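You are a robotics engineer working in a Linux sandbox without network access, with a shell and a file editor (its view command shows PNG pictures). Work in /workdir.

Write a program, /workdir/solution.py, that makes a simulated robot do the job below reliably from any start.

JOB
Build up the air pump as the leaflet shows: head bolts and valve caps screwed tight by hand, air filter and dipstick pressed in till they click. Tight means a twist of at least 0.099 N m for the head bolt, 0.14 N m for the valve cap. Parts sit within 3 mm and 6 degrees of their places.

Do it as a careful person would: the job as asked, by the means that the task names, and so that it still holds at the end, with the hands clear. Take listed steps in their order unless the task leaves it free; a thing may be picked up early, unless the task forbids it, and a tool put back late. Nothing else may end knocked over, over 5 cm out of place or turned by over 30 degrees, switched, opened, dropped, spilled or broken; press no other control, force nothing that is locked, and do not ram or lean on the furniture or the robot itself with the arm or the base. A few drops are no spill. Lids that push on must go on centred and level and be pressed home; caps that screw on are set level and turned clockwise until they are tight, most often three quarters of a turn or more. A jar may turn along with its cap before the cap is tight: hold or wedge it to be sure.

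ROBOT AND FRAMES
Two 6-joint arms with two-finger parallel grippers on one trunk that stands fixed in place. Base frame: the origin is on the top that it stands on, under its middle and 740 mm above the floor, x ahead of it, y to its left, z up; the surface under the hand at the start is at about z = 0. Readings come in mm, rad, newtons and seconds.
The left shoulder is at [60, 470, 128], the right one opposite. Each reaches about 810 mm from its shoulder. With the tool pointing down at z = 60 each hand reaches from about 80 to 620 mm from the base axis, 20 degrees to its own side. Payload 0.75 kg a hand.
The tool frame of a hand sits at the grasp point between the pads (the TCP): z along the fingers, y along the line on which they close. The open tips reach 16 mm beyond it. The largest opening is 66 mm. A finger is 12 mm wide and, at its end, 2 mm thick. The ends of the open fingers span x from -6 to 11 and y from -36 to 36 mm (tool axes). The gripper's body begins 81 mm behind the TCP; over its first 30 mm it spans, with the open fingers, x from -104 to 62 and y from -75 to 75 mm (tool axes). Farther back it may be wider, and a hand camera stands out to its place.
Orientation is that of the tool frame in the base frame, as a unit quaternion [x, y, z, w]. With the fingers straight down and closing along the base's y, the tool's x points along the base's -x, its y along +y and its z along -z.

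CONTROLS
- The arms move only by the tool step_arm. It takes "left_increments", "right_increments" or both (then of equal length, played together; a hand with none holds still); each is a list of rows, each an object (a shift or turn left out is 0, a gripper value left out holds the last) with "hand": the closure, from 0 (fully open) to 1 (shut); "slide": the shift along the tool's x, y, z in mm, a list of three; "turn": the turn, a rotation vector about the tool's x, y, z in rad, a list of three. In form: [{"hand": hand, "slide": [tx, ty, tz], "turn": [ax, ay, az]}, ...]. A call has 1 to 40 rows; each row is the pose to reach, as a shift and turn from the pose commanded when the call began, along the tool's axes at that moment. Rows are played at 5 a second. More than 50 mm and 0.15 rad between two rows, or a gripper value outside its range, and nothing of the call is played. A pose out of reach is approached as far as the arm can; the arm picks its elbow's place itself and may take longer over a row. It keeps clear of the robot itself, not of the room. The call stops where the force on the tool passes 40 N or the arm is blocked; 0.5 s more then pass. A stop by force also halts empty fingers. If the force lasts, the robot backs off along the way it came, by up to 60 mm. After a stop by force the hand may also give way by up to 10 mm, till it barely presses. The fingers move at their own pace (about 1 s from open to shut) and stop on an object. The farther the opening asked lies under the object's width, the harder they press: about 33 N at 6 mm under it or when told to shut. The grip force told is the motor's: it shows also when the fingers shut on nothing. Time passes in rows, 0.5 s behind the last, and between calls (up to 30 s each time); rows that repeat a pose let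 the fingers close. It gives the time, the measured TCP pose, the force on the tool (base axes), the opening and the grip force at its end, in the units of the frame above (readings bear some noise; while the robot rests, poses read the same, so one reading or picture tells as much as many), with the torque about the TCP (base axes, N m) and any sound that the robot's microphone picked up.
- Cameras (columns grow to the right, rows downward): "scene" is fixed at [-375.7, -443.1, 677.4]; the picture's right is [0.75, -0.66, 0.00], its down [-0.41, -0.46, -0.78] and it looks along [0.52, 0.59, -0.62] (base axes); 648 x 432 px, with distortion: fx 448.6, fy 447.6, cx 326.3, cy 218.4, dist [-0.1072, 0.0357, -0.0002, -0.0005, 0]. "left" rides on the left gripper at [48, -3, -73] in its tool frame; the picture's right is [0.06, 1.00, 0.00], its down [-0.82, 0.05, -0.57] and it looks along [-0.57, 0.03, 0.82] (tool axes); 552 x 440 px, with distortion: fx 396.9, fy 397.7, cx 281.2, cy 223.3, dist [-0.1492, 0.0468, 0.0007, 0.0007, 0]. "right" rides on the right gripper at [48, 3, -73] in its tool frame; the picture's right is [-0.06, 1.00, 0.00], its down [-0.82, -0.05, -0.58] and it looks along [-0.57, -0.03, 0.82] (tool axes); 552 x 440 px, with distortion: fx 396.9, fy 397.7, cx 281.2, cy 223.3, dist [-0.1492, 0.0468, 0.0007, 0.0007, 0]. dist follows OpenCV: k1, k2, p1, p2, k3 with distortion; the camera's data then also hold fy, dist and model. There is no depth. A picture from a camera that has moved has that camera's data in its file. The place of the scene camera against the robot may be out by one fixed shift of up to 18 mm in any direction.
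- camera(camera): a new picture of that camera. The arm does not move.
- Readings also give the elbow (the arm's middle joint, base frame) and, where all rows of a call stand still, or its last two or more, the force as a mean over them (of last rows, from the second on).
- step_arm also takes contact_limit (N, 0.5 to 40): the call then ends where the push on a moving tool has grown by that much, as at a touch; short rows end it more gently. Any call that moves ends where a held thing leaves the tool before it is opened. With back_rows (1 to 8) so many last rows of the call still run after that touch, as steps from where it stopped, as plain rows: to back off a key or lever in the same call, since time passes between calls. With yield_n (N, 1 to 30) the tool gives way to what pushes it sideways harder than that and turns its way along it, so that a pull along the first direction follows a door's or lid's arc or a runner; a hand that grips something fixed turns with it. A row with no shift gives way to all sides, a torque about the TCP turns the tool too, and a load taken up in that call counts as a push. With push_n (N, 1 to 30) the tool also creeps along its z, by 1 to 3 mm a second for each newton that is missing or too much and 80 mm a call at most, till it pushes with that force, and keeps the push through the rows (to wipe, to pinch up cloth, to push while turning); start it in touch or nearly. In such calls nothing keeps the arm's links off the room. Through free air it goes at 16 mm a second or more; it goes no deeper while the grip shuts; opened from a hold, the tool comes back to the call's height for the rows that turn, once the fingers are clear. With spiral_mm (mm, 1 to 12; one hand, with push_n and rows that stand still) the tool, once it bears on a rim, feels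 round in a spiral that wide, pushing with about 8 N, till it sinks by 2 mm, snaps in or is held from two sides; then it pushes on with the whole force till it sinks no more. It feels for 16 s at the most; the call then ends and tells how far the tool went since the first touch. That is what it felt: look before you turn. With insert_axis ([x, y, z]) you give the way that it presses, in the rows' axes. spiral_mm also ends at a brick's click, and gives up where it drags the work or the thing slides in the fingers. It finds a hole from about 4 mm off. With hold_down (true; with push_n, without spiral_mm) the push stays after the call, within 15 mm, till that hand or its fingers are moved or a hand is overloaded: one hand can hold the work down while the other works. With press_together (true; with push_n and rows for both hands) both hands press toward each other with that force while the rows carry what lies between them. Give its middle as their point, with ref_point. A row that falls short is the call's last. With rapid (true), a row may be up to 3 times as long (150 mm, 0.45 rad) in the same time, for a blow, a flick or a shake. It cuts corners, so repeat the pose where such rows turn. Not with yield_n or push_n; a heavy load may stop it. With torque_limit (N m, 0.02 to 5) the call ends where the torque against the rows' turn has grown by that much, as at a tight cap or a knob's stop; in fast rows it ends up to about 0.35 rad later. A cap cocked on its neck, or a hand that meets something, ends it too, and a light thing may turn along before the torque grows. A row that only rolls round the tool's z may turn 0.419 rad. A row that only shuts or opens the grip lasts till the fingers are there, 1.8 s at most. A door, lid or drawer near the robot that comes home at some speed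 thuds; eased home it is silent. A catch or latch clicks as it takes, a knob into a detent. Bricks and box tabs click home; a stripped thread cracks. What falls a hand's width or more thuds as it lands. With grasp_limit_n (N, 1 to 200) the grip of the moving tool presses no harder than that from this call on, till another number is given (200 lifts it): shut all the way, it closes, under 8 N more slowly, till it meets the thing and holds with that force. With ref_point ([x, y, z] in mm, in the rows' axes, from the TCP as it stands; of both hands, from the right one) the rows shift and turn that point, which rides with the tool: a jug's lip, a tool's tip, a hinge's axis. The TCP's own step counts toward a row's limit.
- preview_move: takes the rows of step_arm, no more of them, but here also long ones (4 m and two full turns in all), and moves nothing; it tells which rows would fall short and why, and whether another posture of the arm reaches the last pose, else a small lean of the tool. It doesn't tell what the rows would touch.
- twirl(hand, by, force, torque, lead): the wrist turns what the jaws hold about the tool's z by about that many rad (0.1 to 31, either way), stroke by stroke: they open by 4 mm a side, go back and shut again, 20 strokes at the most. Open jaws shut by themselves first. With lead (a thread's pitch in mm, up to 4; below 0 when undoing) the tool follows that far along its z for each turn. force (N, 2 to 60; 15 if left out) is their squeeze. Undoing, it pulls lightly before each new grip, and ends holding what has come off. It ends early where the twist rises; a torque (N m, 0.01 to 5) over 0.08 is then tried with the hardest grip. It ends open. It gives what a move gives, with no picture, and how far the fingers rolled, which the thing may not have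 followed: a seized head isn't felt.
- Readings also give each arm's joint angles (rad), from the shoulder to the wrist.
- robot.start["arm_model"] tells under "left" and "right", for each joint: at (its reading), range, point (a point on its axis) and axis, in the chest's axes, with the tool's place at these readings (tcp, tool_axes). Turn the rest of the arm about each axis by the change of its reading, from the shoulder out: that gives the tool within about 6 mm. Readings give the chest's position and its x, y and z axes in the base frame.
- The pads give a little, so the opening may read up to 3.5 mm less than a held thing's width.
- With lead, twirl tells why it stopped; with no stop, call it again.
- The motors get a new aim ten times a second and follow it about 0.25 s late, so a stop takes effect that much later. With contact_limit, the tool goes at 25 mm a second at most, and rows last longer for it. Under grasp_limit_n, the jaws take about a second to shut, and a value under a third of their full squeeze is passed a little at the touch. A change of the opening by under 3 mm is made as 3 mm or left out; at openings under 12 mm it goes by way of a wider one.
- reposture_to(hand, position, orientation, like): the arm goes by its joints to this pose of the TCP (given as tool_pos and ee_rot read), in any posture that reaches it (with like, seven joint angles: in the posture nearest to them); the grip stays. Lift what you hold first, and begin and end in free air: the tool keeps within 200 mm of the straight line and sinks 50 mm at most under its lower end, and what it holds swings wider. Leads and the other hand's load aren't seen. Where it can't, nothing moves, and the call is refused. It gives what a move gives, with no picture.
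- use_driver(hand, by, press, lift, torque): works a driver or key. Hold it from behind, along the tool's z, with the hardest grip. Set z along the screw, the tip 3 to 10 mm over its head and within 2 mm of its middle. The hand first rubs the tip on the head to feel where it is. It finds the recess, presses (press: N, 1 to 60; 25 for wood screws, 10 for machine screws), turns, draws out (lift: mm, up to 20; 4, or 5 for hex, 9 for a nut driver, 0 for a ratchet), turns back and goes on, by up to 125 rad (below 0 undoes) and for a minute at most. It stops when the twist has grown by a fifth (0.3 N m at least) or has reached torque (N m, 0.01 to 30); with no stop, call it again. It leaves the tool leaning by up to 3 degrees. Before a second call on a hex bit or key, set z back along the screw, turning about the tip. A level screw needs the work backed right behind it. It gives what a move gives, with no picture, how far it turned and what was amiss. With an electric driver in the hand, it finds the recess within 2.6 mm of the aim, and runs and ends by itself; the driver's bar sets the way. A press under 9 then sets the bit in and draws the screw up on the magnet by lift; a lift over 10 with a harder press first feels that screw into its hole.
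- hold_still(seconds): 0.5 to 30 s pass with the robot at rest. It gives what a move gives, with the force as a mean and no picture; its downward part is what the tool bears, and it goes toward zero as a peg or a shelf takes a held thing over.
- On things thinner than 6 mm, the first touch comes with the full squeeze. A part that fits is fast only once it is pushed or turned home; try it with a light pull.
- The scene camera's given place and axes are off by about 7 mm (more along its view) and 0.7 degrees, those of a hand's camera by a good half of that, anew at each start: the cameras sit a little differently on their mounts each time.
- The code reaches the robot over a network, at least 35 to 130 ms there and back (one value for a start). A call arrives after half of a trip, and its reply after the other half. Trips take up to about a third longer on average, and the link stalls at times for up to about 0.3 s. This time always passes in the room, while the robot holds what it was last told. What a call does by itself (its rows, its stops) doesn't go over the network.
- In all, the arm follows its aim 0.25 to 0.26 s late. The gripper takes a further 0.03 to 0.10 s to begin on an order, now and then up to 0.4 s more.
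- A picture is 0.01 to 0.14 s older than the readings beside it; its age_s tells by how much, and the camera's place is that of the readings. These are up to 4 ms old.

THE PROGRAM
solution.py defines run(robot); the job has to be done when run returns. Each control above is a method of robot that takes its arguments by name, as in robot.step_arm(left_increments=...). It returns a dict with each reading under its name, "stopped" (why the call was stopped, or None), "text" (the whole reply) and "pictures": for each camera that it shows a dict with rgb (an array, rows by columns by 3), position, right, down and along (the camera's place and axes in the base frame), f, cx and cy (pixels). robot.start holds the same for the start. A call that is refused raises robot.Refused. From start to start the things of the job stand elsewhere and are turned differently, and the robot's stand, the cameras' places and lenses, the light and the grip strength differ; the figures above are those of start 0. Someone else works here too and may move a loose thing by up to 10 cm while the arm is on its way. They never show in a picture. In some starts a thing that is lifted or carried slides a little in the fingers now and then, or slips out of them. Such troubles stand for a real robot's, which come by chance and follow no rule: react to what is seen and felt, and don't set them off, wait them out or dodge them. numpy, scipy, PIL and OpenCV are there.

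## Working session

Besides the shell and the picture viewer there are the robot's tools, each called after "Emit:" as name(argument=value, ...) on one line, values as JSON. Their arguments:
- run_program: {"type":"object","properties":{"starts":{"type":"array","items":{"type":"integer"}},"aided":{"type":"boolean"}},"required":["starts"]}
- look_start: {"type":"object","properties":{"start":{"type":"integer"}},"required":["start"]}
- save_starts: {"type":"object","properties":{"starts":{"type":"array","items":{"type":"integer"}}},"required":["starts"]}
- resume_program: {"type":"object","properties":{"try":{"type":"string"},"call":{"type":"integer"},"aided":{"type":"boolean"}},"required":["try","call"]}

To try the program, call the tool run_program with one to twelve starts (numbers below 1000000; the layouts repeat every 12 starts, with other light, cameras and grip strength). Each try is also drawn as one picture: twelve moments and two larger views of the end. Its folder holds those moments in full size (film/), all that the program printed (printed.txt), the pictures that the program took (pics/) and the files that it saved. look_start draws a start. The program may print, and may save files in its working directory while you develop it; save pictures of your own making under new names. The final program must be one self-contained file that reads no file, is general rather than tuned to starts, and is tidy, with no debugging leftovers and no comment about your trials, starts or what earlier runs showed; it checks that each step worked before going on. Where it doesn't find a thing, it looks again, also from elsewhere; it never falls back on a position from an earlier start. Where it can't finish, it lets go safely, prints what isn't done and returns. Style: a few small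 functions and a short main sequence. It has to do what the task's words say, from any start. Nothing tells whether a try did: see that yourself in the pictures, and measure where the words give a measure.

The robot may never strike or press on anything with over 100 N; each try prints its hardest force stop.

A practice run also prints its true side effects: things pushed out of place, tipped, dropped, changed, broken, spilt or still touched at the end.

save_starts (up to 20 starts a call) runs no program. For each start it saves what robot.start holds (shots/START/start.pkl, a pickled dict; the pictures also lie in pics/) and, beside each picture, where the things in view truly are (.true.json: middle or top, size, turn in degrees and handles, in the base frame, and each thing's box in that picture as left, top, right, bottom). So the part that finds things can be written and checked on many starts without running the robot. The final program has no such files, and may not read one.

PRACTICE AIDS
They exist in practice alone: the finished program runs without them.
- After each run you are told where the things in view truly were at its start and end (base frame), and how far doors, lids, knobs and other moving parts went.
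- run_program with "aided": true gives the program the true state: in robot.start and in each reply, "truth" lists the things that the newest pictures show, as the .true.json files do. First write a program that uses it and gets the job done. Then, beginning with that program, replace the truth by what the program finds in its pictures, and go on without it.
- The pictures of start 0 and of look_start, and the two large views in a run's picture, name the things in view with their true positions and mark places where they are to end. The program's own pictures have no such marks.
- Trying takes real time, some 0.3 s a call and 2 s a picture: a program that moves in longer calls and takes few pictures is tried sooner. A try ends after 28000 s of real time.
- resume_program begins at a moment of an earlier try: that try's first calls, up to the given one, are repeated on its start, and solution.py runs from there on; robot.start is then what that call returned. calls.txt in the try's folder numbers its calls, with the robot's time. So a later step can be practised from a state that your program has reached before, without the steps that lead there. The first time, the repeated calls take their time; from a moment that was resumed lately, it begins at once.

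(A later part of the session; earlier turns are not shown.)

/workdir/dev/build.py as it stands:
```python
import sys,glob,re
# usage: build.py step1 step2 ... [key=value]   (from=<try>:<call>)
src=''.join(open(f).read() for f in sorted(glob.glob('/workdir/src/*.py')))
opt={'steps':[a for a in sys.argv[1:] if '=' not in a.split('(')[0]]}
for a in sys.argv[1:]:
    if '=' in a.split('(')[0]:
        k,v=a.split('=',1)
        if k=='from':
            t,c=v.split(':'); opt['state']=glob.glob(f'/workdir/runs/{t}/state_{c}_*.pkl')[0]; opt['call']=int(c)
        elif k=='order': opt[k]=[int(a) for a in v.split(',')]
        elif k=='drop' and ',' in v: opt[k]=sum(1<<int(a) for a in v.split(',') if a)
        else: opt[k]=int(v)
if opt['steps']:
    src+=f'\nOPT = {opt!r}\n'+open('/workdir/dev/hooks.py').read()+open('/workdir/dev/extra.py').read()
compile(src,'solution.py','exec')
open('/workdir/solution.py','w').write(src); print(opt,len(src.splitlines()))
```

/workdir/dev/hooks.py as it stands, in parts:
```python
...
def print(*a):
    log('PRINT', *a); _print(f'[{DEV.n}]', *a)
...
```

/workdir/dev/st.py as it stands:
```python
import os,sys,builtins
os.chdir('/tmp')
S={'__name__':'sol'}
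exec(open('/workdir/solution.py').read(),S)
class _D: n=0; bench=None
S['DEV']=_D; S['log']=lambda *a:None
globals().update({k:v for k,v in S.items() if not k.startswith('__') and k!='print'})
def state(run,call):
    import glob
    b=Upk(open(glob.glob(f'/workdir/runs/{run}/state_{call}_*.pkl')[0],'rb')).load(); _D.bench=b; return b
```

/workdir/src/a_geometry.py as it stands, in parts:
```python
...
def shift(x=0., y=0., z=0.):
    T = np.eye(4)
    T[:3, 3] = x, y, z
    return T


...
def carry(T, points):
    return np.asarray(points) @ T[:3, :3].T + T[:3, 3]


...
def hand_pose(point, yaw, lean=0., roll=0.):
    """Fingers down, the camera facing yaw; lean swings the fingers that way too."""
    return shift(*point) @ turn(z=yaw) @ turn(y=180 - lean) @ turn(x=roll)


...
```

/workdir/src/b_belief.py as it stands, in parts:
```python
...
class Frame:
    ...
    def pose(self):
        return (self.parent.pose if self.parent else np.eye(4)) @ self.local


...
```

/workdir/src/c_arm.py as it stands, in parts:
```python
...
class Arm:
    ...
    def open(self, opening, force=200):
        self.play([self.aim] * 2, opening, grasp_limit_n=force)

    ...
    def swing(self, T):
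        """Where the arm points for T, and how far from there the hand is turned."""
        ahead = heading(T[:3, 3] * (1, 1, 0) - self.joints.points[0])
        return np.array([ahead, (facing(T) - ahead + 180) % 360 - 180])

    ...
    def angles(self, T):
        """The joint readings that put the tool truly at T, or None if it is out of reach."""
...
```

Emit:
resume_program(try="046_start46", call=360, aided=true)

```text
start 46: the program ran to its end; ended at 462 s after 18 calls; force stops 0; side effects: ac barrel is still touched; picture: runs/048_start46/film.png
truly, at the start (base frame, mm): piston middle [17.0, 200.0, 17.0], turned -59.0 degrees; piston pin middle [25.0, -100.0, 21.0], turned 1.0 degrees; cylinder barrel middle [12.0, 298.0, 28.0], turned -59.0 degrees; cylinder head middle [123.0, 209.0, 14.0], turned -96.0 degrees; brass valve middle [62.0, -54.0, 7.0], turned -82.0 degrees; valve spring middle [-20.0, -118.0, 8.0], turned -128.0 degrees; brass valve middle [134.0, -251.0, 7.0], turned -102.0 degrees; valve spring middle [34.0, -253.0, 8.0], turned -94.0 degrees; head bolt middle [210.0, -131.0, 57.0], turned -90.0 degrees; head bolt middle [210.0, -167.0, 57.0], turned -90.0 degrees; head bolt middle [210.0, -203.0, 57.0], turned -90.0 degrees; head bolt middle [210.0, -239.0, 57.0], turned -90.0 degrees; valve cap middle [91.0, -112.0, 11.0], turned -90.0 degrees; valve cap middle [144.0, -117.0, 11.0], turned -68.0 degrees; air filter middle [220.0, 336.0, 50.0], turned -90.0 degrees; dipstick middle [220.0, 274.0, 26.0], turned -90.0 degrees
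truly, at the end (base frame, mm): piston middle [155.0, 50.0, 83.0], turned -90.0 degrees; cylinder barrel middle [154.0, 46.0, 123.0], turned -90.0 degrees; cylinder head middle [123.0, 209.0, 14.0], turned -96.0 degrees; brass valve middle [62.0, -54.0, 7.0], turned -82.0 degrees; valve spring middle [-20.0, -118.0, 8.0], turned -128.0 degrees; brass valve middle [134.0, -251.0, 7.0], turned -102.0 degrees; valve spring middle [34.0, -253.0, 8.0], turned -94.0 degrees; head bolt middle [210.0, -131.0, 57.0], turned -90.0 degrees; head bolt middle [210.0, -167.0, 57.0], turned -90.0 degrees; head bolt middle [210.0, -203.0, 57.0], turned -90.0 degrees; head bolt middle [210.0, -239.0, 57.0], turned -90.0 degrees; valve cap middle [91.0, -112.0, 11.0], turned -90.0 degrees; valve cap middle [144.0, -117.0, 11.0], turned -68.0 degrees; air filter middle [220.0, 336.0, 50.0], turned -90.0 degrees; dipstick middle [220.0, 274.0, 26.0], turned -90.0 degrees; crankcase middle [147.0, 50.0, 46.0], turned -90.0 degrees
start [153.2  44.9 141.5] [-1.  1.  4.] [ 0.24  0.13 -0.01] None False
[('piston', [155.0, 50.0, 83.0], -90.0, 12), ('piston pin', [155.0, 51.0, 82.0], 0.0, 90), ('cylinder barrel', [155.0, 51.0, 124.0], -90.0, 0)]
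0 [153.   44.7 141.3] [-0.  0. 12.] [ 0.37  0.3  -0.06] None False
1 [153.   44.4 141.3] [-1.  0. 13.] [ 0.38  0.32 -0.03] None False
2 [152.9  44.3 141.2] [-0.  2. 14.] [ 0.39  0.37 -0.04] None False
[('piston', [155.0, 50.0, 83.0], -90.0, 13), ('piston pin', [155.0, 51.0, 82.0], 0.0, 90), ('cylinder barrel', [154.0, 50.0, 124.0], -90.0, 0)]
3 [152.8  44.  141.1] [-1.  2. 15.] [ 0.39  0.34 -0.04] None False
4 [152.6  43.2 141.1] [-2.  3. 18.] [ 0.43  0.38 -0.07] None False
5 [152.5  42.7 140.9] [-1.  2. 20.] [ 0.4   0.43 -0.06] None False
[('piston', [155.0, 50.0, 83.0], -90.0, 13), ('piston pin', [155.0, 51.0, 82.0], 2.0, 91), ('cylinder barrel', [154.0, 49.0, 124.0], -90.0, 1)]
6 [152.6  42.3 140.7] [-2.  3. 21.] [ 0.39  0.49 -0.07] None False
7 [152.7  41.8 140.2] [-2.  2. 23.] [ 0.41  0.56 -0.07] None False
8 [152.8  41.1 140. ] [-2.  3. 24.] [ 0.39  0.55 -0.1 ] None False
[('piston', [155.0, 50.0, 83.0], -90.0, 13), ('piston pin', [155.0, 50.0, 82.0], 5.0, 92), ('cylinder barrel', [154.0, 47.0, 123.0], -90.0, 4)]
9 [152.9  40.6 138.9] [-1.  1. 23.] [ 0.25  0.48 -0.02] None False
10 [152.9  40.2 138.7] [-1.  2. 27.] [ 0.36  0.52 -0.02] None False
11 [152.9  39.7 136.1] [ 0.  0. 23.] [0.21 0.45 0.03] None False
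[('piston', [155.0, 50.0, 83.0], -90.0, 14), ('piston pin', [155.0, 51.0, 82.0], 9.0, 93), ('cylinder barrel', [154.0, 46.0, 123.0], -90.0, 6)]
[('piston', [155.0, 50.0, 83.0], -90.0, 14), ('piston pin', [155.0, 51.0, 82.0], 9.0, 93), ('cylinder barrel', [154.0, 46.0, 123.0], -90.0, 6)]
```

```bash
cd /workdir; cat > solution.py <<'EOF'
import numpy as np
from scipy.spatial.transform import Rotation as R
def run(robot):
    rep=[robot.start]
    def truth():
        t=robot.camera(camera='left').get('truth') or []
        if isinstance(t,dict): t=t['things']
        return [(o['name'][-6:],*map(int,o['centre']),o['tilt']) for o in t if o['name'] in('piston','cylinder barrel')]
    def go(*d):
        v=R.from_quat(rep[0]['left_ee_rot']).inv().apply(d)
        r=rep[0]=robot.step_arm(left_increments=[dict(slide=(v*k/3).tolist()) for k in (1,2,3)])
        print(d,np.round(r['left_tool_pos'],1),np.round(r['left_ft_force']),truth())
    for k in range(4): go(0,0,4)
    for k in range(2): go(0,0,0)
    for k in range(7): go(0,0,-2.3)
    for k in range(4): go(1.5,0,0)
    for k in range(8): go(-1.5,0,0)
    for k in range(4): go(1.5,0,0)
EOF
```

```text
(no output)
```

Emit:
resume_program(try="046_start46", call=360, aided=true)

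```text
start 46: the program ran to its end; ended at 486 s after 58 calls; force stops 0; side effects: ac barrel is still touched; picture: runs/049_start46/film.png
truly, at the start (base frame, mm): piston middle [17.0, 200.0, 17.0], turned -59.0 degrees; piston pin middle [25.0, -100.0, 21.0], turned 1.0 degrees; cylinder barrel middle [12.0, 298.0, 28.0], turned -59.0 degrees; cylinder head middle [123.0, 209.0, 14.0], turned -96.0 degrees; brass valve middle [62.0, -54.0, 7.0], turned -82.0 degrees; valve spring middle [-20.0, -118.0, 8.0], turned -128.0 degrees; brass valve middle [134.0, -251.0, 7.0], turned -102.0 degrees; valve spring middle [34.0, -253.0, 8.0], turned -94.0 degrees; head bolt middle [210.0, -131.0, 57.0], turned -90.0 degrees; head bolt middle [210.0, -167.0, 57.0], turned -90.0 degrees; head bolt middle [210.0, -203.0, 57.0], turned -90.0 degrees; head bolt middle [210.0, -239.0, 57.0], turned -90.0 degrees; valve cap middle [91.0, -112.0, 11.0], turned -90.0 degrees; valve cap middle [144.0, -117.0, 11.0], turned -68.0 degrees; air filter middle [220.0, 336.0, 50.0], turned -90.0 degrees; dipstick middle [220.0, 274.0, 26.0], turned -90.0 degrees
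truly, at the end (base frame, mm): piston middle [155.0, 50.0, 83.0], turned -90.0 degrees; cylinder barrel middle [154.0, 50.0, 124.0], turned -90.0 degrees; cylinder head middle [123.0, 209.0, 14.0], turned -96.0 degrees; brass valve middle [62.0, -54.0, 7.0], turned -82.0 degrees; valve spring middle [-20.0, -118.0, 8.0], turned -128.0 degrees; brass valve middle [134.0, -251.0, 7.0], turned -102.0 degrees; valve spring middle [34.0, -253.0, 8.0], turned -94.0 degrees; head bolt middle [210.0, -131.0, 57.0], turned -90.0 degrees; head bolt middle [210.0, -167.0, 57.0], turned -90.0 degrees; head bolt middle [210.0, -203.0, 57.0], turned -90.0 degrees; head bolt middle [210.0, -239.0, 57.0], turned -90.0 degrees; valve cap middle [91.0, -112.0, 11.0], turned -90.0 degrees; valve cap middle [144.0, -117.0, 11.0], turned -68.0 degrees; air filter middle [220.0, 336.0, 50.0], turned -90.0 degrees; dipstick middle [220.0, 274.0, 26.0], turned -90.0 degrees; crankcase middle [147.0, 50.0, 46.0], turned -90.0 degrees
.  3. -3.] [('piston', 155, 50, 83, 12), ('barrel', 155, 53, 130, 1)]
(0, 0, -2.3) [153.5  46.9 148.3] [-0.  1. -2.] [('piston', 155, 50, 83, 12), ('barrel', 155, 53, 131, 1)]
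(0, 0, -2.3) [153.9  45.8 148.2] [ 0. -0. -0.] [('piston', 155, 50, 83, 12), ('barrel', 155, 51, 131, 0)]
(0, 0, -2.3) [154.   45.7 146.5] [ 0. -2.  0.] [('piston', 155, 50, 83, 12), ('barrel', 155, 51, 129, 0)]
(0, 0, -2.3) [154.1  45.3 144.7] [ 0. -2. -0.] [('piston', 155, 50, 83, 12), ('barrel', 156, 51, 127, 0)]
(0, 0, -2.3) [154.1  44.9 143.7] [ 1. -2.  0.] [('piston', 155, 50, 83, 12), ('barrel', 156, 51, 126, 0)]
(0, 0, -2.3) [153.5  44.9 141.5] [-1. -4.  4.] [('piston', 155, 50, 83, 12), ('barrel', 155, 51, 124, 0)]
(0, 0, -2.3) [153.4  44.9 141.4] [-0. -1.  7.] [('piston', 155, 50, 83, 12), ('barrel', 155, 51, 124, 0)]
(1.5, 0, 0) [153.3  44.8 141.4] [-0. -2.  8.] [('piston', 155, 50, 83, 12), ('barrel', 155, 50, 124, 0)]
(1.5, 0, 0) [153.3  44.8 141.4] [-2.  1.  6.] [('piston', 155, 50, 83, 12), ('barrel', 155, 50, 124, 0)]
(1.5, 0, 0) [153.4  44.8 141.3] [-2.  0.  7.] [('piston', 155, 50, 83, 12), ('barrel', 155, 50, 124, 0)]
(1.5, 0, 0) [153.4  44.8 141.3] [-3.  3.  5.] [('piston', 155, 50, 83, 12), ('barrel', 155, 50, 124, 0)]
(-1.5, 0, 0) [153.4  44.7 141.3] [-2.  1.  5.] [('piston', 155, 50, 83, 12), ('barrel', 155, 50, 124, 0)]
(-1.5, 0, 0) [153.4  44.7 141.3] [-1. -0.  8.] [('piston', 155, 50, 83, 12), ('barrel', 155, 50, 124, 0)]
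(-1.5, 0, 0) [153.3  44.7 141.3] [-1. -1.  8.] [('piston', 155, 50, 83, 12), ('barrel', 155, 50, 124, 0)]
(-1.5, 0, 0) [153.3  44.6 141.3] [-1. -2.  8.] [('piston', 155, 50, 83, 12), ('barrel', 155, 50, 124, 0)]
(-1.5, 0, 0) [153.2  44.6 141.2] [-0. -1.  9.] [('piston', 155, 50, 83, 13), ('barrel', 155, 50, 124, 0)]
(-1.5, 0, 0) [153.1  44.6 141.2] [ 0. -1.  9.] [('piston', 155, 50, 83, 13), ('barrel', 155, 50, 124, 0)]
(-1.5, 0, 0) [152.9  44.7 141.4] [ 1. -1.  8.] [('piston', 155, 50, 83, 13), ('barrel', 154, 50, 124, 0)]
(-1.5, 0, 0) [152.7  44.7 141.4] [ 1. -3.  9.] [('piston', 155, 50, 83, 13), ('barrel', 154, 50, 124, 0)]
(1.5, 0, 0) [152.6  44.7 141.4] [ 0. -2.  8.] [('piston', 155, 50, 83, 13), ('barrel', 154, 50, 124, 0)]
(1.5, 0, 0) [152.5  44.7 141.4] [ 1. -0.  7.] [('piston', 155, 50, 83, 13), ('barrel', 154, 50, 124, 0)]
(1.5, 0, 0) [152.4  44.7 141.4] [-1.  2.  6.] [('piston', 155, 50, 83, 13), ('barrel', 154, 50, 124, 0)]
(1.5, 0, 0) [152.4  44.6 141.4] [-1.  0.  6.] [('piston', 155, 50, 83, 12), ('barrel', 154, 50, 124, 0)]
```

```bash
cd /workdir; cat > solution.py <<'EOF'
import numpy as np
from scipy.spatial.transform import Rotation as R
def run(robot):
    rep=[robot.start]
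    def truth():
        t=robot.camera(camera='left').get('truth') or []
        if isinstance(t,dict): t=t['things']
        return ' '.join(str([*map(int,o['centre']),o['tilt']]) for o in t if o['name'] in('piston','cylinder barrel'))
    def go(*d,show=True):
        v=R.from_quat(rep[0]['left_ee_rot']).inv().apply(d)
        r=rep[0]=robot.step_arm(left_increments=[dict(slide=(v*k/3).tolist()) for k in (1,2,3)])
        if show: print(np.round(r['left_tool_pos'],1),round(r['left_ft_force'][2]),truth())
    def to(p,n=7):
        for k in range(n): go(*(.6*(np.array(p)-rep[0]['left_tool_pos'])),show=k==n-1)
    go(0,0,16,show=False); to((153.2,54,151))
    for k in range(9): go(0,0,-1.7)
    go(0,0,16); to((153.2,45,151)); go(0,0,0)
    for k in range(9): go(*(.4*(np.array([153.2,45])-rep[0]['left_tool_pos'][:2])),-2)
EOF
```

```text
(no output)
```

Emit:
resume_program(try="046_start46", call=360, aided=true)

```text
start 46: the program ran to its end; ended at 492 s after 57 calls; force stops 0; side effects: ac barrel is still touched; picture: runs/050_start46/film.png
truly, at the start (base frame, mm): piston middle [17.0, 200.0, 17.0], turned -59.0 degrees; piston pin middle [25.0, -100.0, 21.0], turned 1.0 degrees; cylinder barrel middle [12.0, 298.0, 28.0], turned -59.0 degrees; cylinder head middle [123.0, 209.0, 14.0], turned -96.0 degrees; brass valve middle [62.0, -54.0, 7.0], turned -82.0 degrees; valve spring middle [-20.0, -118.0, 8.0], turned -128.0 degrees; brass valve middle [134.0, -251.0, 7.0], turned -102.0 degrees; valve spring middle [34.0, -253.0, 8.0], turned -94.0 degrees; head bolt middle [210.0, -131.0, 57.0], turned -90.0 degrees; head bolt middle [210.0, -167.0, 57.0], turned -90.0 degrees; head bolt middle [210.0, -203.0, 57.0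], turned -90.0 degrees; head bolt middle [210.0, -239.0, 57.0], turned -90.0 degrees; valve cap middle [91.0, -112.0, 11.0], turned -90.0 degrees; valve cap middle [144.0, -117.0, 11.0], turned -68.0 degrees; air filter middle [220.0, 336.0, 50.0], turned -90.0 degrees; dipstick middle [220.0, 274.0, 26.0], turned -90.0 degrees
truly, at the end (base frame, mm): piston middle [154.0, 50.0, 82.0], turned -90.0 degrees; cylinder barrel middle [154.0, 50.0, 118.0], turned -90.0 degrees; cylinder head middle [123.0, 209.0, 14.0], turned -96.0 degrees; brass valve middle [62.0, -54.0, 7.0], turned -82.0 degrees; valve spring middle [-20.0, -118.0, 8.0], turned -128.0 degrees; brass valve middle [134.0, -251.0, 7.0], turned -102.0 degrees; valve spring middle [34.0, -253.0, 8.0], turned -94.0 degrees; head bolt middle [210.0, -131.0, 57.0], turned -90.0 degrees; head bolt middle [210.0, -167.0, 57.0], turned -90.0 degrees; head bolt middle [210.0, -203.0, 57.0], turned -90.0 degrees; head bolt middle [210.0, -239.0, 57.0], turned -90.0 degrees; valve cap middle [91.0, -112.0, 11.0], turned -90.0 degrees; valve cap middle [144.0, -117.0, 11.0], turned -68.0 degrees; air filter middle [220.0, 336.0, 50.0], turned -90.0 degrees; dipstick middle [220.0, 274.0, 26.0], turned -90.0 degrees; crankcase middle [147.0, 51.0, 46.0], turned -90.0 degrees
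[153.3  54.9 150.4] -3 [155, 50, 83, 12] [155, 61, 133, 1]
[153.3  54.9 150.7] -1 [155, 50, 83, 12] [155, 61, 133, 1]
[153.5  54.  150.9] -1 [155, 50, 83, 12] [155, 60, 133, 1]
[153.6  53.8 150.9] -2 [155, 50, 83, 12] [155, 60, 133, 1]
[153.6  54.7 148.3] 0 [155, 50, 83, 12] [155, 61, 131, 1]
[153.7  54.4 147.8] 0 [155, 50, 82, 10] [155, 60, 130, 1]
[153.7  54.  147.5] 0 [155, 50, 82, 9] [155, 60, 130, 1]
[153.6  54.2 145.6] -1 [154, 50, 82, 1] [155, 60, 128, 1]
[153.6  53.7 144.6] 1 [154, 50, 82, 0] [155, 60, 127, 0]
[153.6  53.4 144.6] 4 [155, 50, 82, 0] [155, 59, 127, 0]
[152.9  57.  150. ] -4 [155, 50, 82, 0] [154, 63, 133, 2]
[153.5  43.2 151.5] -1 [155, 50, 82, 0] [155, 49, 134, 0]
[153.5  43.1 151.3] 0 [155, 50, 82, 0] [155, 49, 134, 0]
[153.   43.4 149. ] 0 [155, 50, 82, 0] [155, 49, 131, 0]
[153.2  43.3 147.6] 0 [155, 50, 82, 0] [155, 49, 130, 0]
[152.9  44.4 145. ] -1 [155, 50, 82, 0] [154, 50, 127, 0]
[152.8  44.7 142.2] 0 [155, 50, 82, 0] [154, 51, 125, 0]
[152.7  44.6 141.4] 0 [155, 50, 82, 0] [154, 50, 124, 0]
[152.8  44.7 139.8] 0 [154, 50, 82, 0] [154, 51, 122, 0]
[152.8  44.8 138.2] -1 [154, 50, 82, 0] [154, 51, 120, 0]
[152.5  44.9 136.9] 0 [154, 50, 82, 0] [154, 51, 119, 0]
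[152.7  44.4 135.7] 0 [154, 50, 82, 0] [154, 50, 118, 0]
```

```bash
cd /workdir; python3 dev/build.py all >/dev/null; cat > /tmp/t1.py <<'EOF'
exec(open('/workdir/dev/st.py').read())
import glob
for run in ('046_start45','046_start41','046_start39'):
    f=glob.glob(f'/workdir/runs/{run}/state_*_5.pkl')[0]; b=state(run,int(f.split('_')[-2])); arm=b.arms[0]
    print(run,b.pump.pose[:3,3],'limits',arm.joints.limits.round(2).tolist(),'offs',np.degrees(arm.joints.offsets))
    for hole in BOLT_HOLES[:1]+BOLT_HOLES[2:3]:
      for lean in (4,0,-8,-14,-17,-20):
        row=[]
        for sw in (0,120,140,158):
            best=None
            for rise in range(0,160,2):
                p=carry(b.pump.pose,(hole[0]+15*np.sign(hole[0]),hole[1],58+95+rise)); T=hand_pose(p,arm.swing(shift(*p))[0]+sw,lean)@shift(-3.5)
                q=arm.angles(T)
                if q is None: break
                best=rise,q.round(2)
            row.append(f'{sw}:{best[0] if best else None}')
        print('  ',hole,lean,row,best and best[1])
EOF
python3 /tmp/t1.py
```

```text
046_start45 [154.41  52.90   0.02] limits [[-3.05, 3.05], [-1.82, 1.22], [0.03, 3.11], [-3.05, 3.05], [-1.83, 2.2], [-3.05, 3.05]] offs [-0.11  0.14 -0.02 -0.01  1.36 -0.23]
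   (22, 22) 4 ['0:34', '120:None', '140:None', '158:None'] None
   (22, 22) 0 ['0:2', '120:14', '140:16', '158:18'] [ 1.34  0.92  0.27  0.00  1.92 -2.75]
   (22, 22) -8 ['0:None', '120:44', '140:62', '158:72'] [ 1.36  0.83  0.27 -0.06  1.89 -2.75]
   (22, 22) -14 ['0:None', '120:66', '140:92', '158:108'] [ 1.38  0.77  0.26 -0.10  1.86 -2.76]
   (22, 22) -17 ['0:None', '120:78', '140:106', '158:124'] [ 1.39  0.73  0.30 -0.13  1.82 -2.75]
   (22, 22) -20 ['0:None', '120:88', '140:122', '158:140'] [ 1.39  0.70  0.31 -0.15  1.79 -2.76]
   (-22, 22) 4 ['0:58', '120:26', '140:20', '158:16'] [ 1.47  0.92  0.28  0.03  1.98 -2.75]
   (-22, 22) 0 ['0:28', '120:40', '140:42', '158:44'] [ 1.47  0.88  0.26  0.00  1.97 -2.75]
   (-22, 22) -8 ['0:None', '120:68', '140:84', '158:92'] [ 1.50  0.78  0.30 -0.06  1.91 -2.75]
   (-22, 22) -14 ['0:None', '120:88', '140:112', '158:126'] [ 1.51  0.74  0.26 -0.11  1.89 -2.76]
   (-22, 22) -17 ['0:None', '120:98', '140:126', '158:140'] [ 1.52  0.68  0.33 -0.13  1.83 -2.76]
   (-22, 22) -20 ['0:None', '120:108', '140:138', '158:156'] [ 1.53  0.66  0.31 -0.15  1.82 -2.76]
046_start41 [151.33  50.12   0.14] limits [[-3.05, 3.05], [-1.82, 1.22], [0.03, 3.11], [-3.05, 3.05], [-1.83, 2.2], [-3.05, 3.05]] offs [ 0.14  0.06  0.45 -0.91  1.14  6.11]
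   (22, 22) 4 ['0:40', '120:6', '140:None', '158:None'] None
   (22, 22) 0 ['0:8', '120:22', '140:24', '158:26'] [ 1.34  0.91  0.26  0.02  1.94 -2.86]
   (22, 22) -8 ['0:None', '120:52', '140:68', '158:78'] [ 1.36  0.81  0.29 -0.04  1.89 -2.86]
   (22, 22) -14 ['0:None', '120:74', '140:98', '158:114'] [ 1.37  0.76  0.26 -0.09  1.87 -2.87]
   (22, 22) -17 ['0:None', '120:84', '140:114', '158:130'] [ 1.38  0.72  0.29 -0.11  1.83 -2.87]
   (22, 22) -20 ['0:None', '120:94', '140:128', '158:146'] [ 1.39  0.69  0.29 -0.13  1.81 -2.87]
   (-22, 22) 4 ['0:64', '120:32', '140:26', '158:22'] [ 1.46  0.89  0.31  0.05  1.97 -2.86]
   (-22, 22) 0 ['0:36', '120:46', '140:48', '158:50'] [ 1.47  0.85  0.29  0.02  1.97 -2.86]
   (-22, 22) -8 ['0:None', '120:74', '140:90', '158:98'] [ 1.49  0.77  0.29 -0.04  1.92 -2.87]
   (-22, 22) -14 ['0:None', '120:94', '140:118', '158:130'] [ 1.51  0.70  0.32 -0.09  1.87 -2.87]
   (-22, 22) -17 ['0:None', '120:104', '140:130', '158:146'] [ 1.52  0.68  0.31 -0.11  1.85 -2.87]
   (-22, 22) -20 ['0:None', '120:114', '140:144', '158:158'] [ 1.53  0.62  0.39 -0.13  1.78 -2.87]
046_start39 [157.67  49.60  -0.08] limits [[-3.05, 3.05], [-1.82, 1.22], [0.03, 3.11], [-3.05, 3.05], [-1.83, 2.2], [-3.05, 3.05]] offs [ 0.95  0.02 -0.16 -3.25 -1.28  5.47]
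   (22, 22) 4 ['0:34', '120:None', '140:None', '158:None'] None
   (22, 22) 0 ['0:2', '120:16', '140:18', '158:20'] [ 1.31  0.92  0.27  0.05  1.97 -2.86]
   (22, 22) -8 ['0:None', '120:48', '140:64', '158:74'] [ 1.33  0.83  0.27 -0.00  1.94 -2.86]
   (22, 22) -14 ['0:None', '120:70', '140:94', '158:110'] [ 1.34  0.77  0.26 -0.05  1.91 -2.87]
   (22, 22) -17 ['0:None', '120:80', '140:110', '158:126'] [ 1.35  0.73  0.30 -0.07  1.87 -2.87]
   (22, 22) -20 ['0:None', '120:90', '140:124', '158:142'] [ 1.36  0.70  0.31 -0.10  1.84 -2.87]
   (-22, 22) 4 ['0:62', '120:30', '140:24', '158:22'] [ 1.43  0.92  0.27  0.08  2.04 -2.86]
   (-22, 22) 0 ['0:34', '120:46', '140:48', '158:48'] [ 1.44  0.85  0.31  0.05  2.00 -2.86]
   (-22, 22) -8 ['0:None', '120:74', '140:88', '158:96'] [ 1.46  0.76  0.32 -0.01  1.96 -2.86]
   (-22, 22) -14 ['0:None', '120:94', '140:116', '158:130'] [ 1.48  0.72  0.28 -0.05  1.94 -2.87]
   (-22, 22) -17 ['0:None', '120:104', '140:130', '158:146'] [ 1.48  0.70  0.26 -0.08  1.92 -2.87]
   (-22, 22) -20 ['0:None', '120:114', '140:144', '158:158'] [ 1.49  0.63  0.37 -0.10  1.84 -2.86]
```

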